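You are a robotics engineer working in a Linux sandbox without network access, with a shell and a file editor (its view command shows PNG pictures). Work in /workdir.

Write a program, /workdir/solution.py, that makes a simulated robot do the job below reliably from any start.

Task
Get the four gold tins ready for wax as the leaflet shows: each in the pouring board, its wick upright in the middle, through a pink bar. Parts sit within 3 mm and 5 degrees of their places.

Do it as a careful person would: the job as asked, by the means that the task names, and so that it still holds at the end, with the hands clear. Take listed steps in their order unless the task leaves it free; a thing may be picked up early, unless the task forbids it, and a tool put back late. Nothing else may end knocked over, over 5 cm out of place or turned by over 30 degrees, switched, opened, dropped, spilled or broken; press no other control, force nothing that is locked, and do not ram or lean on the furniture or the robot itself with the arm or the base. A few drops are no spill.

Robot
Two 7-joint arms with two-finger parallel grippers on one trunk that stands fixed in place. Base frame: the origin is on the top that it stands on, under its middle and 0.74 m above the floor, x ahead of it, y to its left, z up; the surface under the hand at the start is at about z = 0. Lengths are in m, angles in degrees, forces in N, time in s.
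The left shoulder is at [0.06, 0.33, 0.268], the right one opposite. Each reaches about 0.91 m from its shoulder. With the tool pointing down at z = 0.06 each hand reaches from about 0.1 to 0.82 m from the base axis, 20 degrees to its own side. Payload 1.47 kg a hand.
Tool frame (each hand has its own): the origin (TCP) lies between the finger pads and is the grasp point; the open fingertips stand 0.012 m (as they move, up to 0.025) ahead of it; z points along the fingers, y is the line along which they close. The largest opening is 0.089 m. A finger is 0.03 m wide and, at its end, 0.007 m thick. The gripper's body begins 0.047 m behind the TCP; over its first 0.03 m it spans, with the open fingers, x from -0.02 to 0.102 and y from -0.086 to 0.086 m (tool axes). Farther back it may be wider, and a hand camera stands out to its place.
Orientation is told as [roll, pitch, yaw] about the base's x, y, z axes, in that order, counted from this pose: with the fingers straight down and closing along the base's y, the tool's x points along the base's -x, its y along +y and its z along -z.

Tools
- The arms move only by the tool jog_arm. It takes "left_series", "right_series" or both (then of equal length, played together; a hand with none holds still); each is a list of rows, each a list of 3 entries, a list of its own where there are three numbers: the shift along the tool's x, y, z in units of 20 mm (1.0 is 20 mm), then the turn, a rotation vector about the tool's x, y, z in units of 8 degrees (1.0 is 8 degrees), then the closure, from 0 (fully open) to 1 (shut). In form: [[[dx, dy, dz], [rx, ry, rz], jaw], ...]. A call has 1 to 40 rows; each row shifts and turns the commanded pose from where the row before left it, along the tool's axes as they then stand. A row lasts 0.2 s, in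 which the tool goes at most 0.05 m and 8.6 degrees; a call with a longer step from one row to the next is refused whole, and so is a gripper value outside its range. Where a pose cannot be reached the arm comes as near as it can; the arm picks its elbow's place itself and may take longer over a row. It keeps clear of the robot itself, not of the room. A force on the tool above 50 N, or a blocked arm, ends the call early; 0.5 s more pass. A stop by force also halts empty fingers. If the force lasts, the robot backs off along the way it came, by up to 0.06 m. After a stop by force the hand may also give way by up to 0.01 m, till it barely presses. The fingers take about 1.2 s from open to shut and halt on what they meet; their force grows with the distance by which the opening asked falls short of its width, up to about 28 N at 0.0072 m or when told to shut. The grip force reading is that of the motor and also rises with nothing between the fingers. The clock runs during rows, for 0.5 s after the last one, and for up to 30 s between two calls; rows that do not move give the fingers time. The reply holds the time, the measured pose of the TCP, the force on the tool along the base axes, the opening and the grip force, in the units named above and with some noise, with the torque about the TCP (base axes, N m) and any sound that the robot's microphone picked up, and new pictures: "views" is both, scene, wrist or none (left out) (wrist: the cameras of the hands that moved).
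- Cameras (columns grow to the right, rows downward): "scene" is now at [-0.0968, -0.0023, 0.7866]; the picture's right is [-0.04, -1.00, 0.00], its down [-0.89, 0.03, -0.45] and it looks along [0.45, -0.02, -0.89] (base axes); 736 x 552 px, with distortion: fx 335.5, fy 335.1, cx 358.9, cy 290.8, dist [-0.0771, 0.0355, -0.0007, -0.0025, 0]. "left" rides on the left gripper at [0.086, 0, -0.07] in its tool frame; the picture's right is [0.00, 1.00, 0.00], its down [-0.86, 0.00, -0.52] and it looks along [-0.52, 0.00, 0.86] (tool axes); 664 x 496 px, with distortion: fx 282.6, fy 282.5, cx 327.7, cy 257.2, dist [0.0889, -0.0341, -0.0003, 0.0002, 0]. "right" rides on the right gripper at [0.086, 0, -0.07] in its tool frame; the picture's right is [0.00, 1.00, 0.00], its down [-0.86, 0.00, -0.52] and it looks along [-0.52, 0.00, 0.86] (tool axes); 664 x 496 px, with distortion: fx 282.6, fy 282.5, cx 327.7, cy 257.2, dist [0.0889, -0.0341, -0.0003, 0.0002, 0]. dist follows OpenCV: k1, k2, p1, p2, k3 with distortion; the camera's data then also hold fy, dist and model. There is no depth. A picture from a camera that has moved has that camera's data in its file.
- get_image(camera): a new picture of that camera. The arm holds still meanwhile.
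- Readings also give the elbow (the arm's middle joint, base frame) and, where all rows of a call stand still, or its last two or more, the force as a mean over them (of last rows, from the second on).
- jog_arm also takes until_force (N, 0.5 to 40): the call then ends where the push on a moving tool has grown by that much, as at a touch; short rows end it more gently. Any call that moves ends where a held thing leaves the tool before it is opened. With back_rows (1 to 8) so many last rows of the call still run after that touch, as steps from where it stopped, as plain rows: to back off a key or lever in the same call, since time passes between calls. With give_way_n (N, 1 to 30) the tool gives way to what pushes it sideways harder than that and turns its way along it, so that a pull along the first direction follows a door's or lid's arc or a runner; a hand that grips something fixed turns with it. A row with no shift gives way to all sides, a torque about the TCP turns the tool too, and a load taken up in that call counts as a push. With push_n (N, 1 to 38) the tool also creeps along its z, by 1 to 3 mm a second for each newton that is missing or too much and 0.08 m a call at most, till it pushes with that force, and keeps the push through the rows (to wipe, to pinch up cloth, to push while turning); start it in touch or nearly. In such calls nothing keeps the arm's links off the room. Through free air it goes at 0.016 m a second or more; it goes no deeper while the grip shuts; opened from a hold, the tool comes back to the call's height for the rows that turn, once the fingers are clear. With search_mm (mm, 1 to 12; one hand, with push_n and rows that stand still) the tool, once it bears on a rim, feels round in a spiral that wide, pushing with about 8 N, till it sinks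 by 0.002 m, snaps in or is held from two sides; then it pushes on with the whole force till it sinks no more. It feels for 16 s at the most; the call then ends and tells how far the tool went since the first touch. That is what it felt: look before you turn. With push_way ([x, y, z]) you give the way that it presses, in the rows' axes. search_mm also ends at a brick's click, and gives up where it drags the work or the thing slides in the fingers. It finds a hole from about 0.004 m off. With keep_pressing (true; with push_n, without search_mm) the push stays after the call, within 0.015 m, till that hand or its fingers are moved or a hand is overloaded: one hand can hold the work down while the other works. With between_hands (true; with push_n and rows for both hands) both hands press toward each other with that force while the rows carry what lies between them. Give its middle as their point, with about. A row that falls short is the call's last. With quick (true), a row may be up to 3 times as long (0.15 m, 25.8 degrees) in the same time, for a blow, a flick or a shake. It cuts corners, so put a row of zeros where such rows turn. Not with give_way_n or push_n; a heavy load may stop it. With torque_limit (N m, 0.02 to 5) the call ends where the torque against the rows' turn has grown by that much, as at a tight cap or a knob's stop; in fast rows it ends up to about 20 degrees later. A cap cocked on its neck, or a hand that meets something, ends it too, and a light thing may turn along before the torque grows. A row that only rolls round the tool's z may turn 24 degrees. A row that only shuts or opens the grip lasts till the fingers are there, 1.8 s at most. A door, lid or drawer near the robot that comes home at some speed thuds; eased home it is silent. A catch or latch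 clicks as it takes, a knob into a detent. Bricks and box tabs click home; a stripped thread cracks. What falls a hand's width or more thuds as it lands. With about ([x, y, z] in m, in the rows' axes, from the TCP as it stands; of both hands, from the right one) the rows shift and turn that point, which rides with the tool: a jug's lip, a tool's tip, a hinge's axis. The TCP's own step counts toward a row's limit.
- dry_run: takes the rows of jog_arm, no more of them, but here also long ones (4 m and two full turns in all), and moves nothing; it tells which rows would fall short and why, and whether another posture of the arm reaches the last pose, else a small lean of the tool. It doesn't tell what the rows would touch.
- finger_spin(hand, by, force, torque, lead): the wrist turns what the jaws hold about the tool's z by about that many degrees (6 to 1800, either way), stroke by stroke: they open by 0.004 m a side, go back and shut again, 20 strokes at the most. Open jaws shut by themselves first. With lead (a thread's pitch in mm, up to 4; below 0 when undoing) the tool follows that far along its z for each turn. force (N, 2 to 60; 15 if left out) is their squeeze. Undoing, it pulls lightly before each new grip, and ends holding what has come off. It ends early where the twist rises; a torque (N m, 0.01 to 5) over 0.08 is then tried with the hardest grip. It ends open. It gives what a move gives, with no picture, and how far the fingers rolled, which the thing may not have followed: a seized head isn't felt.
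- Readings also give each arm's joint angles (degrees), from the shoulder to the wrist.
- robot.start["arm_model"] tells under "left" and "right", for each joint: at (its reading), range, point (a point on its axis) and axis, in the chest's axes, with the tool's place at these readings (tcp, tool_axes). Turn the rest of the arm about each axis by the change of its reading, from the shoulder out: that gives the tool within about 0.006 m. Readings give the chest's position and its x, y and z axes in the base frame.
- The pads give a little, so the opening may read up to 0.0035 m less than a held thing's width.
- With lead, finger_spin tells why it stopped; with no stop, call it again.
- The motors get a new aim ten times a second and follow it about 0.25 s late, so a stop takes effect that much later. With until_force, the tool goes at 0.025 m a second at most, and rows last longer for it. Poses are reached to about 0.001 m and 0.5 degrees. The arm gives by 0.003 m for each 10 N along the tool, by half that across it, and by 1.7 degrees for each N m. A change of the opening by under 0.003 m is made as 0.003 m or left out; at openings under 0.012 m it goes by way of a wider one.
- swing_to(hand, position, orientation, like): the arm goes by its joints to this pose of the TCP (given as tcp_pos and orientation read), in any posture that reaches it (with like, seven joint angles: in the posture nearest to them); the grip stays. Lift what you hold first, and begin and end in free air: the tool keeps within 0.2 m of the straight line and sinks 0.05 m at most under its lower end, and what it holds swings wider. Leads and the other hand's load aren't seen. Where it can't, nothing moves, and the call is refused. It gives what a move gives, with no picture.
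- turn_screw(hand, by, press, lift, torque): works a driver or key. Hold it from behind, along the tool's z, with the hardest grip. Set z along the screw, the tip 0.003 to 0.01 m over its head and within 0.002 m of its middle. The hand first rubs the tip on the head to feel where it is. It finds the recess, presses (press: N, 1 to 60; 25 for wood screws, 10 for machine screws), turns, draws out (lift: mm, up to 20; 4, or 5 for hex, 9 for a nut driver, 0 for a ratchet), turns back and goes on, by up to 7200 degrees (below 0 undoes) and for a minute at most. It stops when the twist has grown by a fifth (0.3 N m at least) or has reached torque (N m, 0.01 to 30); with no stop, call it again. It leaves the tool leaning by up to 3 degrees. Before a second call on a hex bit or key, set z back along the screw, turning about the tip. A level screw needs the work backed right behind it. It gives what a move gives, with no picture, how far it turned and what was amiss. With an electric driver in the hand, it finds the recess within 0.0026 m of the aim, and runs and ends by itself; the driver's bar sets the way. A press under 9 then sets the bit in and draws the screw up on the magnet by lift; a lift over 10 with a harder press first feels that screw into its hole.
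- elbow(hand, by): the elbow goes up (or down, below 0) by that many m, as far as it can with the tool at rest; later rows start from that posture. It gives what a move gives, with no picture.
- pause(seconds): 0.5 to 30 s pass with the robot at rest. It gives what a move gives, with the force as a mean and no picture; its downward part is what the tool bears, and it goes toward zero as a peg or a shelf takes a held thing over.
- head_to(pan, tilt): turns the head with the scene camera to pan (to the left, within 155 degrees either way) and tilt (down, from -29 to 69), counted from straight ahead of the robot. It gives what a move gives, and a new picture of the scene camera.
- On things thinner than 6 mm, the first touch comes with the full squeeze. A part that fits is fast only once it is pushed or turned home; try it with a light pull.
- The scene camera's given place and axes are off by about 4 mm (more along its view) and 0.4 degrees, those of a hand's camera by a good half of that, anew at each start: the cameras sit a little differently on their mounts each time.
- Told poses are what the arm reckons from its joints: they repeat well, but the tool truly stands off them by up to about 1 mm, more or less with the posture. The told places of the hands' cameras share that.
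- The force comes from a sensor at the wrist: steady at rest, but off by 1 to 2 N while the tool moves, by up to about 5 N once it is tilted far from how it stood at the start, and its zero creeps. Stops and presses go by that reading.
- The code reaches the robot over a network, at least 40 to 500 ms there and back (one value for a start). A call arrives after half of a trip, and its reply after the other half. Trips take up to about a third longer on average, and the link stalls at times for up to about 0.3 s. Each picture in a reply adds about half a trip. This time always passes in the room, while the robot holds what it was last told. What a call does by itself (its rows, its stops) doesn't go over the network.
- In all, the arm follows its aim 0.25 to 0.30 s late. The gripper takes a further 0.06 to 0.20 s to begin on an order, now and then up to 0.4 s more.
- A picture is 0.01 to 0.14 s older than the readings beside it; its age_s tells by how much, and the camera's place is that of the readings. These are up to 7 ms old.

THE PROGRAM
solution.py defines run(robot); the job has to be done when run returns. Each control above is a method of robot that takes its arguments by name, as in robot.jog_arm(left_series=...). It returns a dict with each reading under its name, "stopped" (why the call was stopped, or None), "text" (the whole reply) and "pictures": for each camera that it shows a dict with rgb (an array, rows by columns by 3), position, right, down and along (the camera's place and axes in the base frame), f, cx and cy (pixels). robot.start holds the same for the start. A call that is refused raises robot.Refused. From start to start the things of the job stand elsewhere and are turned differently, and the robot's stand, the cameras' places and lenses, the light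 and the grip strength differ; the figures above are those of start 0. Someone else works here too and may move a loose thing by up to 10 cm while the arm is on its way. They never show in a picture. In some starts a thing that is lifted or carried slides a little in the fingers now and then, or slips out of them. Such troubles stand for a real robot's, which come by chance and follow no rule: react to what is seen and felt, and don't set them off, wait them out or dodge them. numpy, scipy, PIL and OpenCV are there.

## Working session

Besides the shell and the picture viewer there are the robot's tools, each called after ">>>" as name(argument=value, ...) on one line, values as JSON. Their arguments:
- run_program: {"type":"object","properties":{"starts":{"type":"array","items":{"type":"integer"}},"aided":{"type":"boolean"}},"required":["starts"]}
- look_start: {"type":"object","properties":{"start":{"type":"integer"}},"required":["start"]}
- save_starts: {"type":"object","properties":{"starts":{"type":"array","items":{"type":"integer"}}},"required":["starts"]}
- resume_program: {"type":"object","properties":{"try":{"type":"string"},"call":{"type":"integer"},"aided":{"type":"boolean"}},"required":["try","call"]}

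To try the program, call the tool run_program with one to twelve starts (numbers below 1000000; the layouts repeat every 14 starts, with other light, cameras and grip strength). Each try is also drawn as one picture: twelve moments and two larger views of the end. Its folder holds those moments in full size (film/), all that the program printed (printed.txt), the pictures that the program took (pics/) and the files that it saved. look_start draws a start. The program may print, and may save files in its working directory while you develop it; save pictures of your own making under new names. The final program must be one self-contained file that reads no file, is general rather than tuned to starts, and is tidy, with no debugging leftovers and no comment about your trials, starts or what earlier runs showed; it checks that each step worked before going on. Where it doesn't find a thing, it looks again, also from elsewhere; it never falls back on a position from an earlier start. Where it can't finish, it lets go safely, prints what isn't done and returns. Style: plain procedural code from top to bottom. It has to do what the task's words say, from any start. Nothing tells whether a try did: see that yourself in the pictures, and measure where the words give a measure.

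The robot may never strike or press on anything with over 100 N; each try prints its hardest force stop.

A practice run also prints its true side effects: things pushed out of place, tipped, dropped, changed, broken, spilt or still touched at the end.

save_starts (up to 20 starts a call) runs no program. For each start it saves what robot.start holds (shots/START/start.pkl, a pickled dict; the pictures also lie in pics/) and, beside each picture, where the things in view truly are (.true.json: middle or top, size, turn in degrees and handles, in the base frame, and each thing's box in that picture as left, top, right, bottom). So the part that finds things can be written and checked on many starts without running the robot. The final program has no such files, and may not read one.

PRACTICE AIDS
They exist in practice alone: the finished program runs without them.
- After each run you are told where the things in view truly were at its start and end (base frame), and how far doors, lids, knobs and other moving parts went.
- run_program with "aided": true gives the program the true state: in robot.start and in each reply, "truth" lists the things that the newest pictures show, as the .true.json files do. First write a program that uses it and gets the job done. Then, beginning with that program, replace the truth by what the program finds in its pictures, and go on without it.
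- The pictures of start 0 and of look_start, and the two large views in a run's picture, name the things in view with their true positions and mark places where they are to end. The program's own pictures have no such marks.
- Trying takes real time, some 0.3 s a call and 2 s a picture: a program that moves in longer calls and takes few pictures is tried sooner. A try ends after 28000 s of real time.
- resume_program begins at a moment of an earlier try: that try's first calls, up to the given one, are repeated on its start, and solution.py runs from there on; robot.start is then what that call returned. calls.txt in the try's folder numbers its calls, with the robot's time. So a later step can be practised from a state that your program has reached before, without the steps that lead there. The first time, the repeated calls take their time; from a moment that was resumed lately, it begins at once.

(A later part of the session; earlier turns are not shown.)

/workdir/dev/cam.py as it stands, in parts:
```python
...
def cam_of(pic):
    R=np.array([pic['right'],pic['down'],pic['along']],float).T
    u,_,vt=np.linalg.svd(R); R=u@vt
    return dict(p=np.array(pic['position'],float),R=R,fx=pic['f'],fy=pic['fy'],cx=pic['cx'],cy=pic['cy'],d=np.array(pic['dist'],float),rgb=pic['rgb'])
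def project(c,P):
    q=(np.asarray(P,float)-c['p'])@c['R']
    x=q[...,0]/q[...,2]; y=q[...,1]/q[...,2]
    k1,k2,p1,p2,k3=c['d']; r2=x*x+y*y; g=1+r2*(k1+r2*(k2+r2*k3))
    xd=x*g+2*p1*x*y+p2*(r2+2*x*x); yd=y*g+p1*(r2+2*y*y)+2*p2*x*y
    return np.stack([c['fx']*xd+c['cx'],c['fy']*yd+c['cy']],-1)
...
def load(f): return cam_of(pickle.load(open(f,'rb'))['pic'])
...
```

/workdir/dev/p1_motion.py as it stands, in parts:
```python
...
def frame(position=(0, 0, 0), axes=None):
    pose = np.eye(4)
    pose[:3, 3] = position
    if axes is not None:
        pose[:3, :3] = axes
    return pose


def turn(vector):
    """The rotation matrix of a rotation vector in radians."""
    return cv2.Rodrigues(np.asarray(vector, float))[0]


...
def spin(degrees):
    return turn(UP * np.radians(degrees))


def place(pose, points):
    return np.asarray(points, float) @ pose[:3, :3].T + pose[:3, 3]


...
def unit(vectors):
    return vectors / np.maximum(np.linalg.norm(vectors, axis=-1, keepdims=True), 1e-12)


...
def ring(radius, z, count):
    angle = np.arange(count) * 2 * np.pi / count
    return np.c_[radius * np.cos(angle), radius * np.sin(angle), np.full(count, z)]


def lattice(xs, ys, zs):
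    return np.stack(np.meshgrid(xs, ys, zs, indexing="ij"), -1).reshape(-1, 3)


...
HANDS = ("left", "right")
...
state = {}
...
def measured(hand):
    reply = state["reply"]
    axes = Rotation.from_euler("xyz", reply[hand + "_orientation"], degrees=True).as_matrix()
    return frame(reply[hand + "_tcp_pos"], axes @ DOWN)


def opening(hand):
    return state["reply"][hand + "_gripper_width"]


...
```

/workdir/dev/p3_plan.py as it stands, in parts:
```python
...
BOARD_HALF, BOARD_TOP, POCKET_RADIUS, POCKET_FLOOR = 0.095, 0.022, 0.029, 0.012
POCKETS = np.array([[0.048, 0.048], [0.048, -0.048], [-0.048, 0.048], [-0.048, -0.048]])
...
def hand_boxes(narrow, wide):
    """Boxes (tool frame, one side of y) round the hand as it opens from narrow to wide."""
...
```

View /tmp/a.png

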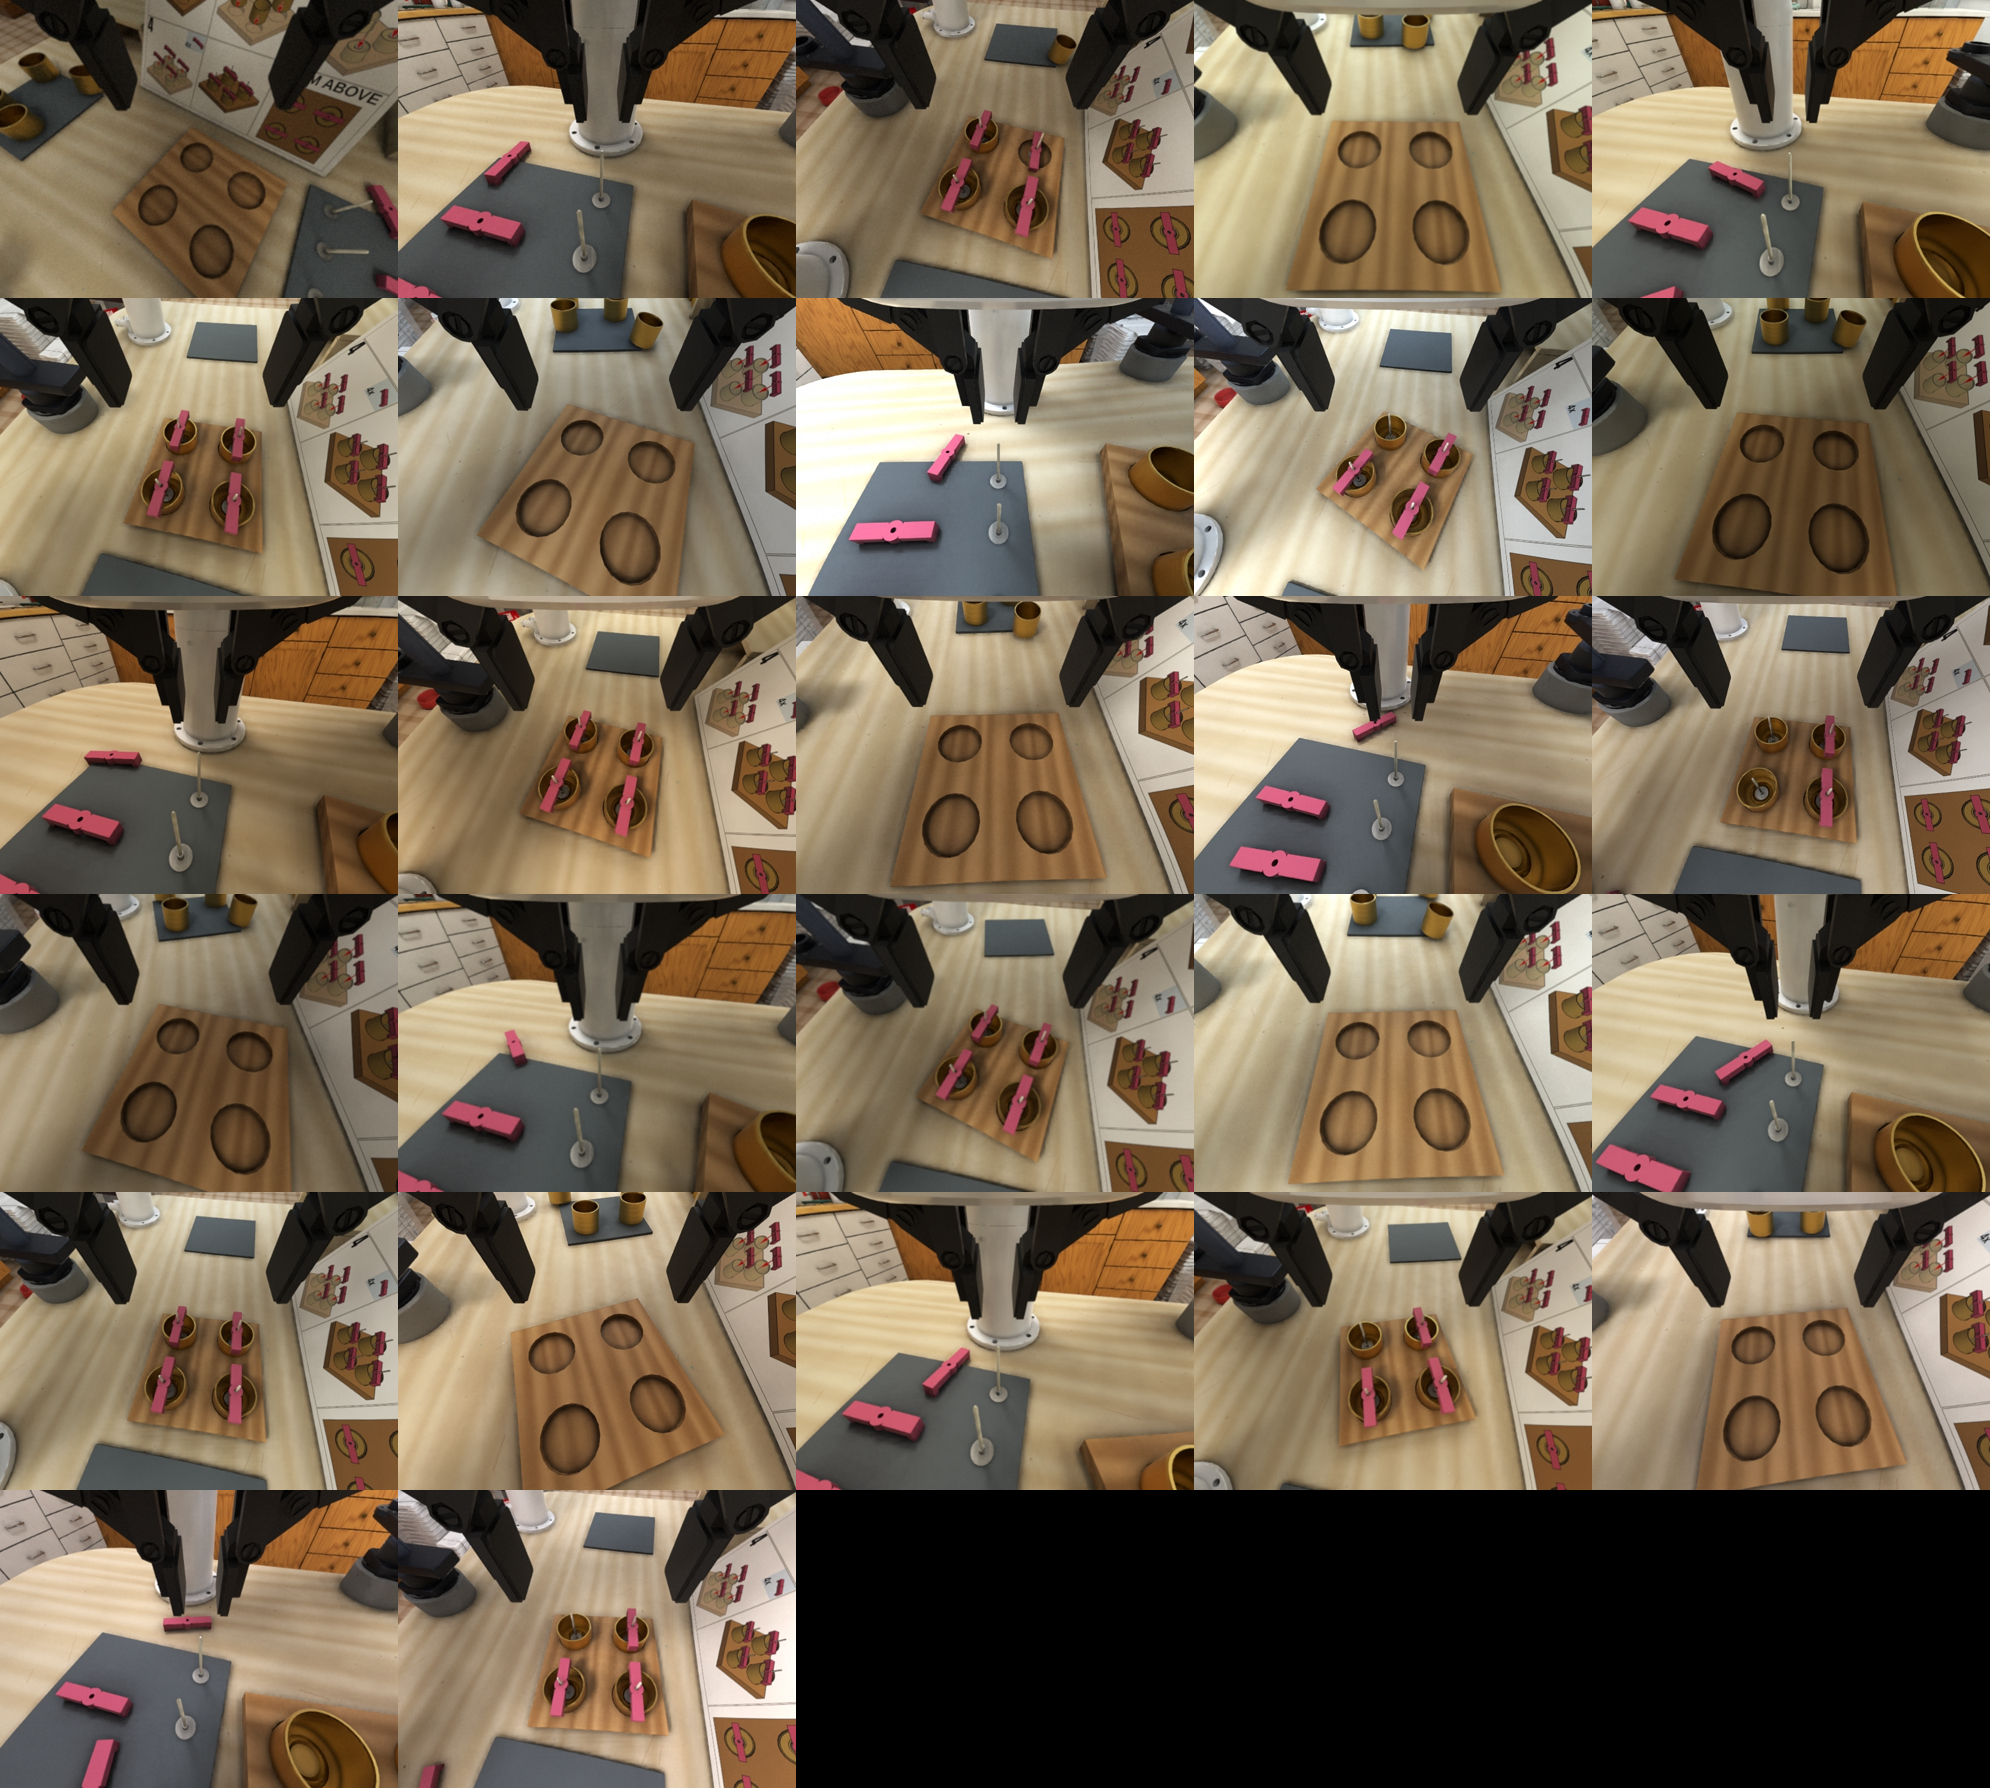

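```bash
cd /workdir && cat > /tmp/m.py <<'E'
import sys,pickle,glob,numpy as np,cv2
sys.path.insert(0,'dev'); from cam import *
import matplotlib; matplotlib.use('Agg'); import matplotlib.pyplot as plt
E
python /tmp/m.py; cat > /tmp/m.py <<'E'
import sys,pickle,glob,numpy as np,cv2
sys.path.insert(0,'dev'); from cam import *
runs=sorted(glob.glob('runs/00[56]*'))
d=pickle.load(open(sorted(glob.glob(runs[1]+'/*scene_all*'))[0],'rb'))
print([ (t['name'],t['centre'],t['size'],t['yaw']) for t in d['truth'] if t['name'] not in('gold tin','waxed wick','wick bar')]); print(d['pic'].keys())
def samp(c,P):
    uv=project(c,P).round().astype(int); ok=(uv[:,0]>0)&(uv[:,0]<c['rgb'].shape[1])&(uv[:,1]>0)&(uv[:,1]<c['rgb'].shape[0])
    im=cv2.GaussianBlur(c['rgb'].astype(np.float32),(0,0),0.8)+6
    v=np.log(im[uv[ok,1],uv[ok,0]]); return np.c_[v[:,0]-v[:,1],v[:,1]-v[:,2],np.exp(v[:,1])]
rng=np.random.default_rng(0)
def q(v): return ' '.join('%5.2f/%5.2f/%5.2f'%tuple(np.percentile(v[:,i],[10,50,90])) for i in (0,1))+' %3d'%np.median(v[:,2])
for r in runs:
  for pat in ('*left_survey*','*right_survey*','*scene_all*'):
    d=pickle.load(open(sorted(glob.glob(r+'/'+pat))[0],'rb')); c=cam_of(d['pic']); out={}
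    for t in d['truth']:
        C=np.array(t['centre']); n=t['name']
        if n=='gold tin': out.setdefault('gold',[]).append(samp(c,C+rng.uniform(-.015,.015,(100,3))))
        if n=='wick bar': out.setdefault('pink',[]).append(samp(c,C+rng.uniform(-.002,.002,(100,3))+[0,0,.004]))
        if n=='pouring board': out.setdefault('board',[]).append(samp(c,C+rng.uniform(-.02,.02,(100,3))*[1,1,0]+[0,0,.01]))
    out['table']=[samp(c,np.c_[rng.uniform(.16,.45,400),rng.uniform(.45,.55,400)*(1 if 'left' in pat else -1) if 'scene' not in pat else rng.uniform(0.05,0.12,400),np.zeros(400)])]
    print(r[9:],pat[1:2],' | '.join(k[0]+' '+q(np.vstack(v)) for k,v in sorted(out.items(),reverse=True) if len(np.vstack(v))))
E
python /tmp/m.py
```

```text
[('pouring board', [0.291, -0.086, 0.011], [0.19, 0.19, 0.022], -91.0)]
dict_keys(['position', 'right', 'down', 'along', 'f', 'cx', 'cy', 'fy', 'dist', 'model', 'age_s', 'rgb'])
start0 l t  0.07/ 0.11/ 0.16  0.18/ 0.20/ 0.24 172 | g  0.23/ 0.36/ 0.45  0.65/ 0.96/ 1.34  59 | b -0.06/-0.02/ 0.13  0.01/ 0.03/ 0.24  86
start0 r t  0.08/ 0.10/ 0.12  0.19/ 0.22/ 0.25 187 | p  0.75/ 0.83/ 1.20 -0.32/-0.23/-0.15  67 | g  0.32/ 0.47/ 0.52  0.76/ 1.05/ 1.38  62 | b  0.28/ 0.29/ 0.30  0.38/ 0.41/ 0.47  93
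start0 s t  0.12/ 0.14/ 0.17  0.26/ 0.29/ 0.32 153 | p  0.05/ 0.38/ 0.91 -0.20/ 0.01/ 0.10 127 | g  0.27/ 0.42/ 0.51  0.72/ 1.08/ 1.46  49 | b  0.32/ 0.34/ 0.37  0.47/ 0.50/ 0.54  94
start1 l t -0.01/ 0.01/ 0.03  0.12/ 0.15/ 0.18 238 | g  0.15/ 0.33/ 0.43  0.64/ 1.06/ 1.49  61 | b  0.05/ 0.05/ 0.07  0.23/ 0.24/ 0.26 177
start1 r t  0.07/ 0.08/ 0.11  0.21/ 0.23/ 0.27 211 | p  0.69/ 0.73/ 0.78 -0.18/-0.17/-0.16  98 | g  0.26/ 0.48/ 0.52  0.61/ 1.11/ 1.45  63 | b  0.22/ 0.24/ 0.26  0.35/ 0.36/ 0.43 111
start1 s t  0.09/ 0.10/ 0.12  0.22/ 0.25/ 0.29 176 | p  0.68/ 0.74/ 0.79 -0.18/-0.17/-0.15  81 | g  0.03/ 0.33/ 0.45  0.11/ 0.90/ 1.40  65 | b  0.28/ 0.29/ 0.32  0.47/ 0.49/ 0.53 113
start10 l t  0.06/ 0.08/ 0.12  0.08/ 0.12/ 0.17 160 | g  0.10/ 0.29/ 0.40  0.52/ 0.86/ 1.28  63
start10 r t -0.10/ 0.02/ 0.06 -0.09/ 0.07/ 0.15 143 | p  0.67/ 0.70/ 0.81 -0.34/-0.29/-0.28  96 | g  0.28/ 0.43/ 0.47  0.67/ 1.04/ 1.41  70 | b  0.21/ 0.22/ 0.42  0.31/ 0.34/ 0.99 125
start10 s t  0.09/ 0.11/ 0.13  0.18/ 0.21/ 0.25 185 | p  0.03/ 0.04/ 0.87 -0.21/ 0.03/ 0.04 184 | g  0.19/ 0.35/ 0.46  0.59/ 0.97/ 1.36  68 | b  0.29/ 0.30/ 0.33  0.43/ 0.45/ 0.49 131
start11 l t  0.01/ 0.05/ 0.10  0.15/ 0.19/ 0.25 176 | g  0.15/ 0.35/ 0.46  0.66/ 1.08/ 1.45  52 | b -0.08/ 0.07/ 0.09  0.02/ 0.24/ 0.30 144
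start11 r t  0.12/ 0.15/ 0.18  0.07/ 0.27/ 0.32 175 | p  0.80/ 0.83/ 1.05 -0.18/-0.15/-0.12  73 | g  0.36/ 0.55/ 0.59  0.76/ 1.30/ 1.41  34 | b  0.31/ 0.32/ 0.34  0.45/ 0.46/ 0.50  72
start11 s t  0.08/ 0.10/ 0.13  0.25/ 0.28/ 0.31 142 | p  0.02/ 0.41/ 0.75 -0.19/-0.02/ 0.09 123 | g  0.21/ 0.37/ 0.46  0.72/ 1.21/ 1.45  55 | b  0.27/ 0.29/ 0.32  0.47/ 0.49/ 0.53  93
start12 l t  0.05/ 0.06/ 0.09  0.13/ 0.15/ 0.19 222 | g  0.16/ 0.37/ 0.46  0.56/ 0.95/ 1.40  60 | b  0.11/ 0.12/ 0.12  0.24/ 0.25/ 0.26 169
start12 r t  0.06/ 0.07/ 0.09  0.14/ 0.17/ 0.20 203 | p  0.76/ 0.82/ 1.18 -0.42/-0.28/-0.25  68 | g  0.32/ 0.48/ 0.51  0.68/ 1.06/ 1.36  56 | b  0.26/ 0.27/ 0.30  0.35/ 0.37/ 0.39  95
start12 s t  0.07/ 0.09/ 0.10  0.15/ 0.18/ 0.21 167 | p  0.42/ 0.71/ 0.72 -0.25/-0.23/ 0.03  75 | g  0.17/ 0.35/ 0.44  0.52/ 0.97/ 1.32  57 | b  0.27/ 0.28/ 0.30  0.39/ 0.40/ 0.44 106
start13 l t  0.05/ 0.10/ 0.15  0.14/ 0.17/ 0.22 158 | g  0.18/ 0.32/ 0.45  0.61/ 0.89/ 1.40  58 | b -0.07/ 0.09/ 0.14 -0.02/ 0.20/ 0.24 156
start13 r t  0.07/ 0.09/ 0.11  0.19/ 0.21/ 0.25 193 | p  0.66/ 0.81/ 0.92 -0.26/-0.21/-0.14  76 | g  0.30/ 0.47/ 0.51  0.70/ 1.09/ 1.39  57 | b  0.21/ 0.27/ 0.34  0.38/ 0.41/ 0.95  92
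start13 s t  0.09/ 0.11/ 0.13  0.19/ 0.23/ 0.25 156 | p  0.04/ 0.24/ 0.79 -0.20/ 0.00/ 0.07 108 | g  0.16/ 0.26/ 0.41  0.54/ 0.74/ 1.24  63 | b  0.29/ 0.31/ 0.33  0.41/ 0.46/ 0.50  91
start2 l t  0.00/ 0.03/ 0.10  0.07/ 0.11/ 0.15 230 | g  0.14/ 0.25/ 0.43  0.55/ 0.76/ 1.38  74 | b -0.11/ 0.02/ 0.10 -0.06/ 0.11/ 0.16 174
start2 r t  0.06/ 0.08/ 0.09  0.17/ 0.20/ 0.23 203 | p  0.72/ 0.74/ 0.87 -0.26/-0.21/-0.21  90 | g  0.28/ 0.48/ 0.51  0.62/ 1.10/ 1.42  64 | b  0.22/ 0.26/ 0.28  0.37/ 0.38/ 0.41 114
start2 s t  0.13/ 0.15/ 0.16  0.22/ 0.25/ 0.28 154 | p  0.08/ 0.21/ 0.40 -0.02/ 0.03/ 0.18  76 | g  0.33/ 0.48/ 0.56  0.77/ 1.27/ 1.51  55 | b  0.32/ 0.33/ 0.37  0.45/ 0.47/ 0.52 111
start7 l t  0.02/ 0.08/ 0.17  0.12/ 0.17/ 0.22 232 | g  0.15/ 0.35/ 0.50  0.56/ 0.89/ 1.40  72 | b -0.04/ 0.11/ 0.12  0.00/ 0.20/ 0.24 199
start7 r t  0.08/ 0.10/ 0.13  0.20/ 0.24/ 0.27 209 | p  0.76/ 0.88/ 1.02 -0.27/-0.20/-0.17  66 | g  0.25/ 0.51/ 0.55  0.62/ 1.13/ 1.50  67 | b  0.15/ 0.27/ 0.32  0.36/ 0.39/ 0.45 122
start7 s t  0.08/ 0.10/ 0.12  0.18/ 0.21/ 0.25 176 | p  0.04/ 0.64/ 0.78 -0.20/-0.14/ 0.04 101 | g  0.16/ 0.23/ 0.39  0.50/ 0.69/ 1.08  77 | b  0.29/ 0.30/ 0.33  0.44/ 0.45/ 0.49 113
start8 l t  0.00/ 0.06/ 0.08  0.09/ 0.12/ 0.15 242 | g  0.21/ 0.40/ 0.47  0.60/ 1.01/ 1.36  65 | b  0.10/ 0.12/ 0.12  0.17/ 0.20/ 0.21 191
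start8 r t  0.09/ 0.10/ 0.13  0.13/ 0.16/ 0.19 202 | p  0.76/ 0.84/ 0.98 -0.35/-0.28/-0.23  68 | g  0.33/ 0.51/ 0.54  0.67/ 1.05/ 1.39  61 | b  0.26/ 0.28/ 0.33  0.34/ 0.36/ 0.45 109
start8 s t  0.09/ 0.10/ 0.12  0.14/ 0.17/ 0.19 173 | p  0.26/ 0.60/ 0.74 -0.26/-0.20/-0.09  53 | g  0.15/ 0.27/ 0.38  0.49/ 0.67/ 1.01  71 | b  0.28/ 0.29/ 0.31  0.36/ 0.39/ 0.42 111Traceback (most recent call last):
  File "/tmp/m.py", line 3, in <module>
    import matplotlib; matplotlib.use('Agg'); import matplotlib.pyplot as plt
    ^^^^^^^^^^^^^^^^^
ModuleNotFoundError: No module named 'matplotlib'
/tmp/m.py:7: RuntimeWarning: invalid value encountered in cast
  uv=project(c,P).round().astype(int); ok=(uv[:,0]>0)&(uv[:,0]<c['rgb'].shape[1])&(uv[:,1]>0)&(uv[:,1]<c['rgb'].shape[0])
```

```bash
cd /workdir && cat > dev/p2_vision.py <<'E'


# ---------------------------------------------------------------- pictures

def view_of(camera, picture):
    """A picture with its camera's pose, its colour maps and the pixels that the hand hides."""
    axes = np.array([picture["right"], picture["down"], picture["along"]], float).T
    told = frame(picture["position"], Rotation.from_matrix(axes).as_matrix())
    rgb = cv2.GaussianBlur(picture["rgb"].astype(np.float32), (0, 0), 0.7)
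    red, green, blue = np.log(cv2.GaussianBlur(rgb, (0, 0), 0.6) + 6).transpose(2, 0, 1)
    light, warm, tone = np.log(rgb.mean(2) + 6), red - blue, 2 * green - red - blue
    view = {"camera": camera, "told": told, "pose": told @ state["mount"][camera], "dist": picture["dist"],
            "focus": np.array([picture["f"], picture["fy"]]), "middle": np.array([picture["cx"], picture["cy"]]),
            "rgb": rgb, "light": light, "warm": warm, "dark": -light / 0.2, "brown": warm / 0.2,
            "pale": (light - 0.5 * warm) / 0.2,
            "gold": np.clip((tone - 0.2) / 0.22, 0, 1), "pink": np.clip((-tone - 0.25) / 0.4, 0, 1),
            "hidden": np.zeros(light.shape, np.float32)}
    if camera in HANDS:
        tool, width = measured(camera), opening(camera)
        for box in hand_boxes(width, width)[:4]:
            for side in (1, -1):
                solid = lattice(*(np.linspace(low, high, 4) for low, high in box.T)) * [1, side, 1]
                paint(view, view["hidden"], [place(tool, solid)], 3)
    return view


def project(view, points):
    local = (points - view["pose"][:3, 3]) @ view["pose"][:3, :3]
    flat = local[..., :2] / np.maximum(local[..., 2:], 0.01)
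    x, y = np.clip(flat[..., 0], -1.6, 1.6), np.clip(flat[..., 1], -1.6, 1.6)
    k1, k2, p1, p2, k3 = view["dist"]
    r2 = np.minimum(x * x + y * y, 2.4)
    bend = np.stack([2 * p1 * x * y + p2 * (r2 + 2 * x * x), p1 * (r2 + 2 * y * y) + 2 * p2 * x * y], -1)
    return (flat * (1 + r2 * (k1 + r2 * (k2 + r2 * k3)))[..., None] + bend) * view["focus"] + view["middle"]


def sample(image, pixels, outside=0.0):
    spots = np.clip(pixels, -9, 2000).astype(np.float32)
    return cv2.remap(image, spots, None, cv2.INTER_LINEAR, borderValue=outside)


def paint(view, image, solids, margin):
    """Set to 1 the pixels that these convex solids cover, and a margin round them."""
    for solid in solids:
        hull = cv2.convexHull(np.clip(project(view, solid), -3000, 3000).round().astype(np.int32))
        cv2.fillConvexPoly(image, hull, 1.0)
        if margin:
            cv2.polylines(image, [hull], True, 1.0, 2 * margin)


def outline(view, pose, solids):
    """Points (in the part's frame) on the outline of these convex solids, with their outward normals in the picture."""
    points, normals, hulls = [], [], []
    for solid in solids:
        pixels = project(view, place(pose, solid)).astype(np.float32)
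        order = cv2.convexHull(pixels, returnPoints=False)[:, 0]
        closed = np.r_[order, order[0]]
        sides = np.diff(pixels[closed], axis=0)
        run = np.r_[0, np.cumsum(np.linalg.norm(sides, axis=1))]
        count = int(np.clip(run[-1] / 3, 8, 120))
        stops = (np.arange(count) + 0.5) * run[-1] / count
        points.append(np.stack([np.interp(stops, run, column) for column in solid[closed].T], 1))
        normals.append(unit(sides[np.clip(np.searchsorted(run, stops) - 1, 0, len(sides) - 1)][:, ::-1] * [1, -1]))
        hulls.append(pixels[order])
    owner = np.repeat(np.arange(len(solids)), [len(part) for part in points])
    points, normals = np.vstack(points), np.vstack(normals)
    beyond = project(view, place(pose, points)) + normals
    keep = np.ones(len(points), bool)
    for index, hull in enumerate(hulls):
        sides, arms = np.roll(hull, -1, 0) - hull, beyond[:, None] - hull
        keep &= (owner == index) | (sides[:, 0] * arms[..., 1] < sides[:, 1] * arms[..., 0]).any(1)
    return points[keep], normals[keep]


def find_edges(view, pose, solids, feature, reach, hidden):
    """Look across the outline for where the feature falls off. Rows: point, normal, found pixel, strength, clear."""
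    points, normals = outline(view, pose, solids)
    pixels = project(view, place(pose, points))
    steps = np.arange(-reach - 2, reach + 2.1, 0.5)
    across = pixels[:, None] + normals[:, None] * steps[:, None]
    profile, colours = sample(view[feature], across), sample(view["rgb"], across)
    clear = sample(hidden, across, 1.0) == 0
    clear = clear[:, :-8] & clear[:, 8:] & clear[:, 4:-4]
    fall = np.clip(profile[:, :-8] - profile[:, 8:], 0, 1) * clear
    slope = np.linalg.norm(colours[:, 5:-3] - colours[:, 3:-5], axis=2)
    score = fall * np.sqrt(slope)
    best = np.clip(np.argmax(score * np.exp(-0.7 * (steps[4:-4] / reach) ** 2), 1), 1, score.shape[1] - 2)
    rows = np.arange(len(points))
    before, peak, after = (score[rows, best + k] for k in (-1, 0, 1))
    offset = steps[4:-4][best] + 0.5 * np.clip(0.5 * (after - before) / np.maximum(2 * peak - before - after, 1e-6), -1, 1)
    strength = np.clip(2 * fall[rows, best] - 0.4, 0, 1)
    return np.c_[points, normals, pixels + normals * offset[:, None], strength, clear[:, clear.shape[1] // 2]]


def edge_misses(view, pose, edges):
    return ((project(view, place(pose, edges[:, :3])) - edges[:, 5:7]) * edges[:, 3:5]).sum(1)


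def adjust(arrange, count, shapes, reaches):
    """Fit `count` numbers, each about 1 at most, so that the shapes meet their edges in the pictures.

    arrange(numbers) gives a (view, pose, hidden pixels) for each picture. Returns the numbers and, for each
    shape, how many outline points there are, how many are in clear view and how many lie on an edge."""
    numbers = np.zeros(count)
    for reach in reaches:
        found = [[find_edges(view, pose, solids, feature, reach, hidden) for feature, solids in shapes]
                 for view, pose, hidden in arrange(numbers)]
        edges = [np.vstack(parts) for parts in found]
        strength = np.concatenate([rows[:, 7] for rows in edges])

        def misses(trial):
            return np.concatenate([edge_misses(view, pose, rows) for (view, pose, _), rows in zip(arrange(trial), edges)])

        miss = misses(numbers)
        slopes = np.stack([(misses(numbers + 0.01 * nudge) - miss) / 0.01 for nudge in np.eye(count)], 1)
        step = np.zeros(count)
        for width in (1.0, 0.5, 0.3, 0.2):
            weight = 0.3 * strength / (1 + ((miss + slopes @ step) / max(0.7, width * reach)) ** 2) ** 2
            weighted = slopes.T * weight
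            step = -np.linalg.solve(weighted @ slopes + np.eye(count), weighted @ miss + numbers)
        numbers = numbers + step
    tally = np.zeros((len(shapes), 3))
    for (view, pose, _), parts in zip(arrange(numbers), found):
        for index, rows in enumerate(parts):
            met = rows[:, 7] * np.exp(-0.5 * (edge_misses(view, pose, rows) / 1.0) ** 2)
            tally[index] += len(rows), rows[:, 8].sum(), (met * rows[:, 8]).sum()
    return numbers, tally


def nudged(pose, pivot, change):
    """The pose shifted by change[:3] (m) and turned about the pivot by change[3:] (degrees)."""
    rotation = turn(np.radians(change[3:]))
    return frame(pivot + change[:3] + rotation @ (pose[:3, 3] - pivot), rotation @ pose[:3, :3])
E
cat > dev/lib.py <<'E'
import pickle,glob,sys,time
exec(open('/workdir/dev/p1_motion.py').read()); exec(open('/workdir/dev/p3_plan.py').read()); exec(open('/workdir/dev/p2_vision.py').read())
np.set_printoptions(precision=2,suppress=True,linewidth=200)
NAMES={'gold tin':'tin','waxed wick':'wick','wick bar':'bar','pouring board':'board'}
RUNS=sorted(glob.glob('/workdir/runs/00[56]*'))
def reset(): state['mount']={c:np.eye(4) for c in ('left','right','scene')}
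reset()
def load(f):
    d=pickle.load(open(f,'rb')); state['reply']=d['read']; v=view_of(d['cam'],d['pic']); v['truth']=d['truth']; v['file']=f; v['read']=d['read']
    if d['cam'] in HANDS: v['tool']=measured(d['cam'])
    return v
def truths(v,kind): return [t for t in v['truth'] if NAMES.get(t['name'])==kind]
def tpose(t):
    R=spin(t['yaw'])
    if t['tilt']>60: R=R@turn([np.radians(t['tilt']),0,0])
    return frame(np.array(t['centre'])-R@[0,0,t['size'][2]/2],R)
def overlay(v,items,zoom=3,box=None,reach=2,gamma=0.7):
    """items: (pose,shapes)"""
    E=[]
    for pose,shapes in items:
        for feature,solids in shapes:
            e=find_edges(v,pose,solids,feature,reach,v['hidden']); E.append((project(v,place(pose,e[:,:3])),e))
    allp=np.vstack([p for p,_ in E])
    if box is None: box=np.r_[allp.min(0)-12,allp.max(0)+12]
    x0,y0,x1,y1=np.clip(np.array(box).astype(int),0,[v['rgb'].shape[1],v['rgb'].shape[0]]*2)
    im=(255*(v['rgb'][y0:y1,x0:x1]/255)**gamma).astype(np.uint8)
    im=cv2.resize(im,None,fx=zoom,fy=zoom,interpolation=cv2.INTER_CUBIC)
    z=lambda p:tuple(((p-[x0,y0]+0.5)*zoom-0.5).round().astype(int).tolist())
    for p,e in E:
        for a,r in zip(p,e):
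            cv2.circle(im,z(a),1,(0,255,255) if r[8] else (0,0,255),-1)
            if r[7]>0.3: cv2.circle(im,z(r[5:7]),1,(255,0,0),-1)
    return im
def sheet(ims,f='/tmp/a.png',W=1900,cell=None):
    if cell: ims=[cv2.resize(i,None,fx=cell/max(i.shape[:2]),fy=cell/max(i.shape[:2]),interpolation=cv2.INTER_AREA) for i in ims]
    rows=[[]];x=0
    for i in ims:
        if x+i.shape[1]>W and rows[-1]: rows.append([]);x=0
        rows[-1].append(i);x+=i.shape[1]+4
    H=sum(max(i.shape[0] for i in r)+4 for r in rows); out=np.zeros((H,max(sum(i.shape[1]+4 for i in r) for r in rows),3),np.uint8); y=0
    for r in rows:
        x=0
        for i in r: out[y:y+i.shape[0],x:x+i.shape[1]]=i[::-1,::-1]; x+=i.shape[1]+4
        y+=max(i.shape[0] for i in r)+4
    cv2.imwrite(f,out[:,:,::-1])
E
cat > /tmp/m.py <<'E'
exec(open('dev/lib.py').read())
def bshape(half=BOARD_HALF,r=POCKET_RADIUS,pitch=0.048,top=BOARD_TOP):
    return [('brown',[lattice(np.linspace(-half,half,5),np.linspace(-half,half,5),[0,top])]),('dark',[ring(r,top,36)+[*(p/0.048*pitch),0] for p in POCKETS])]
ims=[];M={}
for r in RUNS:
  for h in HANDS:
    reset(); vs=[load(f) for f in sorted(glob.glob(r+'/*%s_cal*'%h))]
    T=tpose(truths(vs[0],'board')[0]); T[2,3]=0
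    def arr(n):
        m=nudged(np.eye(4),np.zeros(3),n[:6]*[.003,.003,.003,.3,.3,.3]); b=nudged(T,T[:3,3],np.array([n[6]*.01,n[7]*.01,0,0,0,n[8]*3]))
        return [({**v,'pose':v['told']@m},b,v['hidden']) for v in vs]
    t0=time.time(); n,tal=adjust(arr,9,bshape(),(12,8,5,3,2,2))
    print(r[-7:],h[0],len(vs),n[:6]*[3,3,3,.3,.3,.3],n[6:]*[10,10,3],tal[:,2]/tal[:,1],round(time.time()-t0,1))
    M[r,h]=arr(n)[0][0]['pose']; M[r,h]=np.linalg.inv(vs[0]['told'])@M[r,h]
    if r==RUNS[2] : ims+=[overlay(v,[(b,bshape())],zoom=2) for v,b,_ in arr(n)]
pickle.dump(M,open('/tmp/mounts.pkl','wb'))
sheet(ims)
E
python /tmp/m.py
```

```text
_start0 l 6 [ 0.57 -0.86  1.9   0.06  0.27  0.24] [ 0.24  0.82 -0.08] [0.9  0.95] 0.1
_start0 r 6 [ 2.5  -1.17 -1.36 -0.11 -0.04 -0.18] [-0.24 -1.95 -0.1 ] [0.89 0.94] 0.1
_start1 l 3 [-0.18  0.95 -2.51 -0.18 -0.17  0.22] [-0.04 -0.88  0.26] [0.93 0.96] 0.1
_start1 r 3 [-1.63 -0.    1.12  0.04 -0.15 -0.13] [0.33 1.38 0.61] [0.82 0.89] 0.1
start10 l 3 [ 2.99  0.4   2.24 -0.14 -0.05  0.02] [-0.24 -0.11  0.07] [0.92 0.95] 0.1
start10 r 3 [ 1.74  0.9  -3.85  0.01 -0.02  0.03] [-1.06  2.45 -0.01] [0.91 0.95] 0.1
start11 l 3 [ 1.62  0.16  5.08 -0.01 -0.   -0.1 ] [-0.82 -0.01 -0.33] [0.91 0.95] 0.1
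start11 r 3 [-0.65  1.77 -3.29 -0.18 -0.07 -0.19] [ 1.4  -1.2  -0.24] [0.85 0.91] 0.1
start12 l 3 [-0.78 -1.43 -1.84 -0.01 -0.07 -0.03] [ 0.42  0.93 -0.1 ] [0.94 0.96] 0.1
start12 r 3 [ 1.46  0.69 -3.45  0.13 -0.16  0.27] [-1.19 -1.54 -0.15] [0.89 0.94] 0.1
start13 l 3 [ 2.15 -0.81  0.9  -0.03 -0.02  0.05] [ 1.07 -0.74 -0.28] [0.88 0.95] 0.1
start13 r 3 [ 1.42  2.17 -1.7   0.11 -0.16 -0.29] [-1.48  0.95 -0.42] [0.88 0.93] 0.1
_start2 l 3 [-0.41 -2.08 -0.6   0.08  0.04  0.15] [-1.25  0.58 -0.28] [0.93 0.96] 0.1
_start2 r 3 [ 0.45  1.02 -1.03  0.03  0.03  0.08] [ 1.11  1.93 -0.06] [0.88 0.94] 0.1
_start7 l 3 [ 0.47 -0.17  2.29  0.04  0.25 -0.01] [-0.09  0.18  0.36] [0.94 0.95] 0.1
_start7 r 3 [ 0.8   2.32 -3.24  0.08 -0.08 -0.08] [-1.12 -1.13  0.56] [0.87 0.91] 0.1
_start8 l 3 [-0.54  0.86 -4.69 -0.22  0.04 -0.2 ] [-0.15 -0.4   0.02] [0.92 0.95] 0.1
_start8 r 3 [ 0.15  1.58  1.07 -0.07 -0.12 -0.09] [ 1.    0.75 -0.25] [0.9  0.94] 0.1
```

View /tmp/a.png

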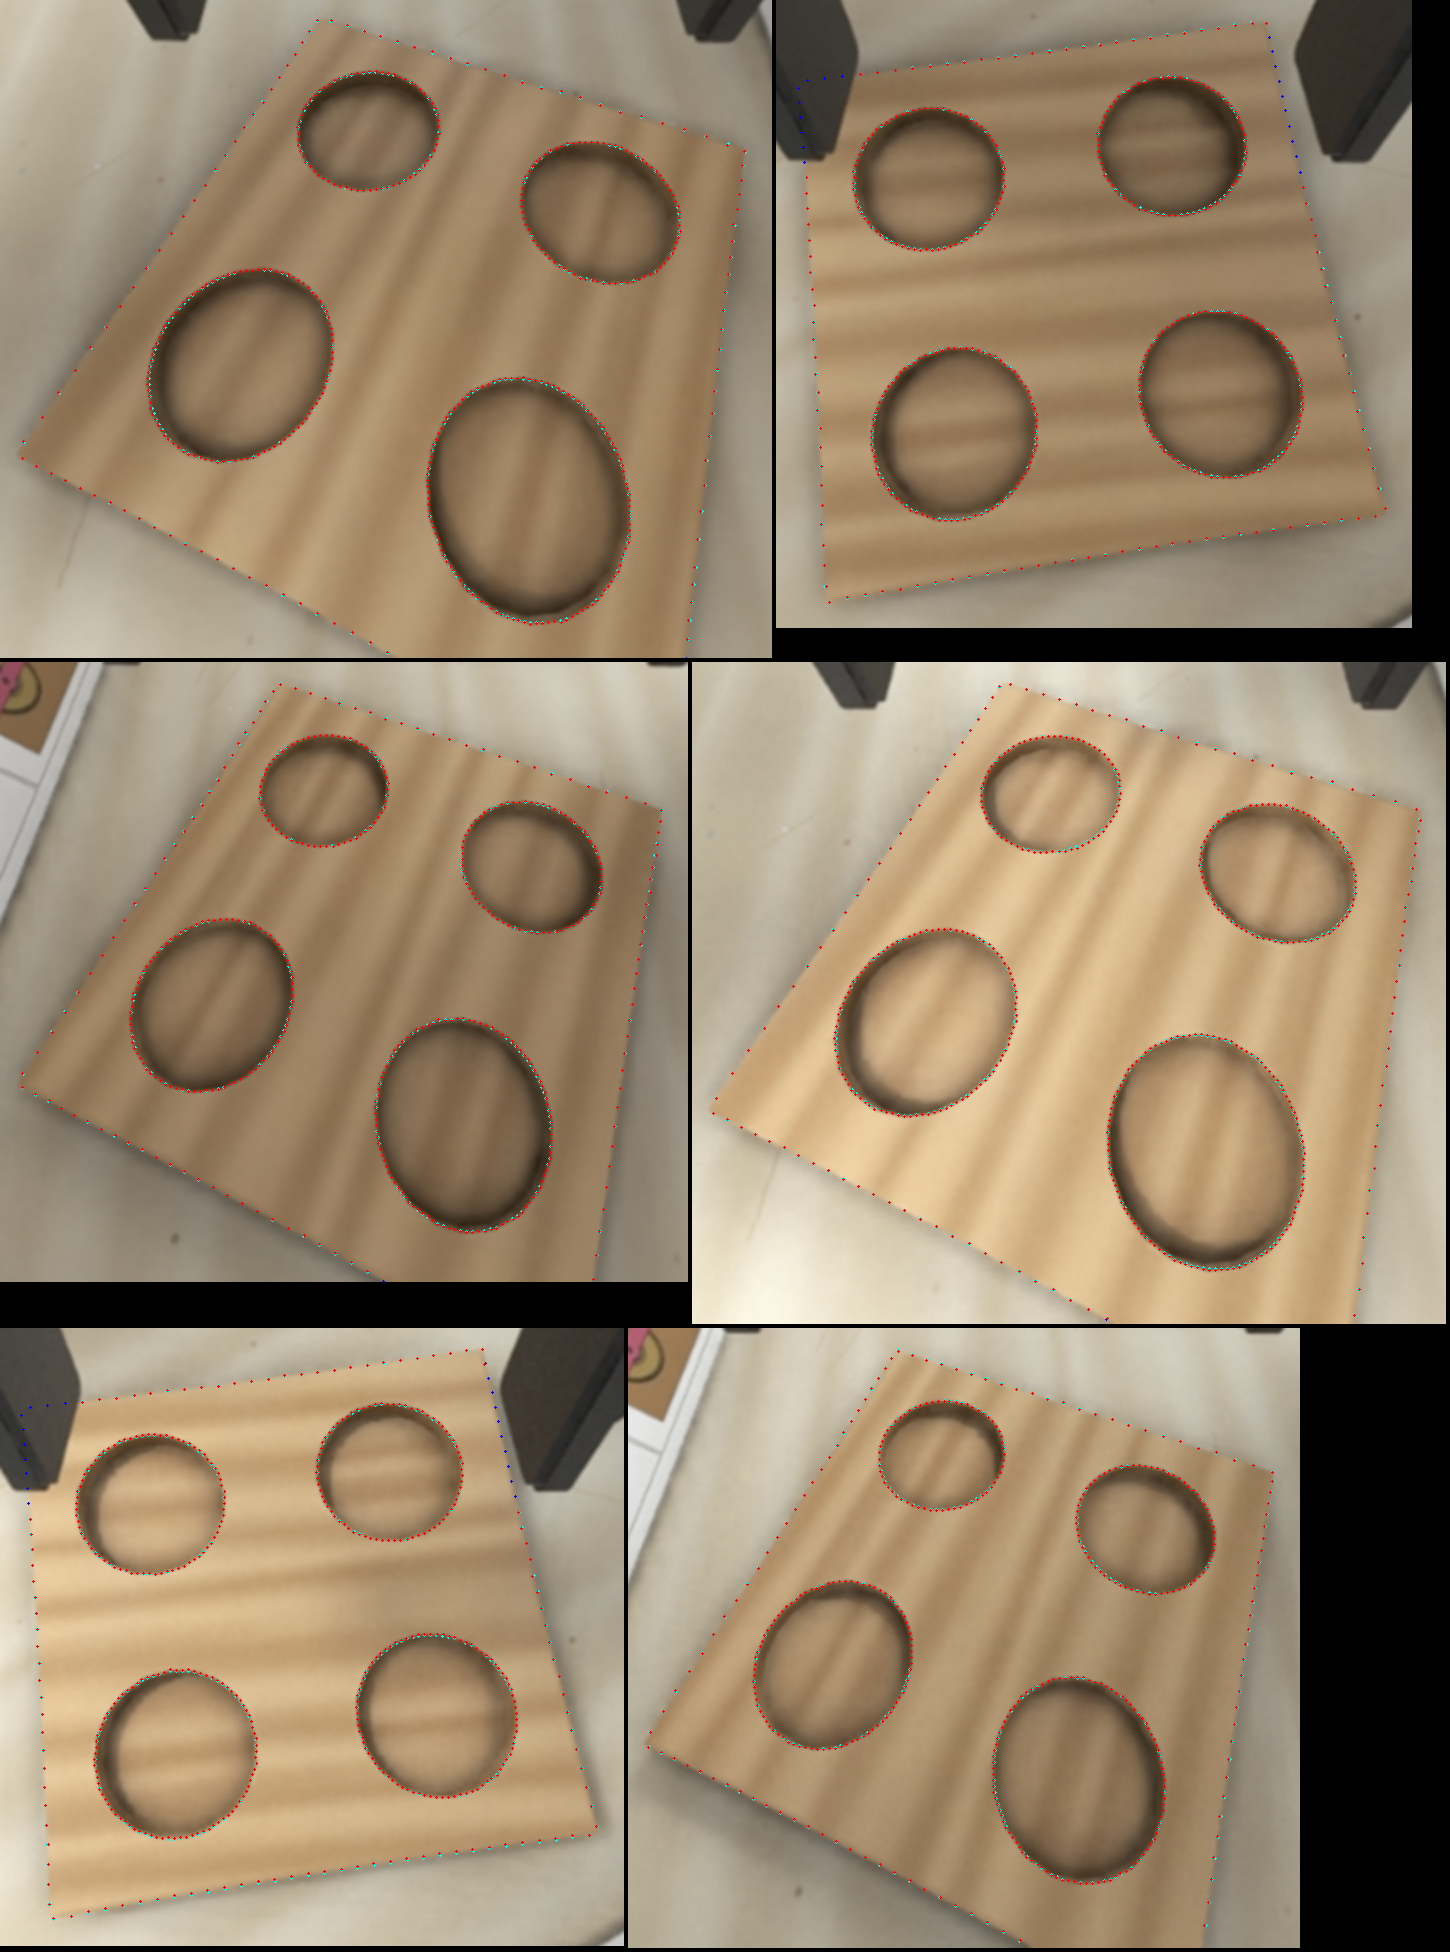

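```bash
cd /workdir && cat > /tmp/m.py <<'E'
exec(open('dev/lib.py').read())
M=pickle.load(open('/tmp/mounts.pkl','rb'))
ims=[]
for r,h,pat in ((RUNS[2],'right','*right_cal*'),(RUNS[8],'left','*left_cal*')):
    state['mount'][h]=M[r,h]
    v=load(sorted(glob.glob(r+'/'+pat))[0]); v['hidden']*=0
    w=v['read'][h+'_gripper_width']
    print(np.linalg.inv(v['tool'])@v['pose']*1000)
    for s in (1,-1):
        sh=[('dark',[lattice([-.015,.015],[s*w/2,s*(w/2+.007)],[-.035,0.012])])]
        ims.append(overlay(v,[(v['tool'],sh)],zoom=5,gamma=0.45,reach=3))
sheet(ims)
E
python /tmp/m.py
```

```text
[[  -2.13 -855.26 -518.19   85.36]
 [1000.     -1.43   -1.75    2.15]
 [   0.75 -518.19  855.27  -72.67]
 [   0.      0.      0.   1000.  ]]
[[   3.79 -854.9  -518.77   87.94]
 [ 999.99    4.72   -0.48   -0.16]
 [   2.86 -518.76  854.91  -74.96]
 [   0.      0.      0.   1000.  ]]
```

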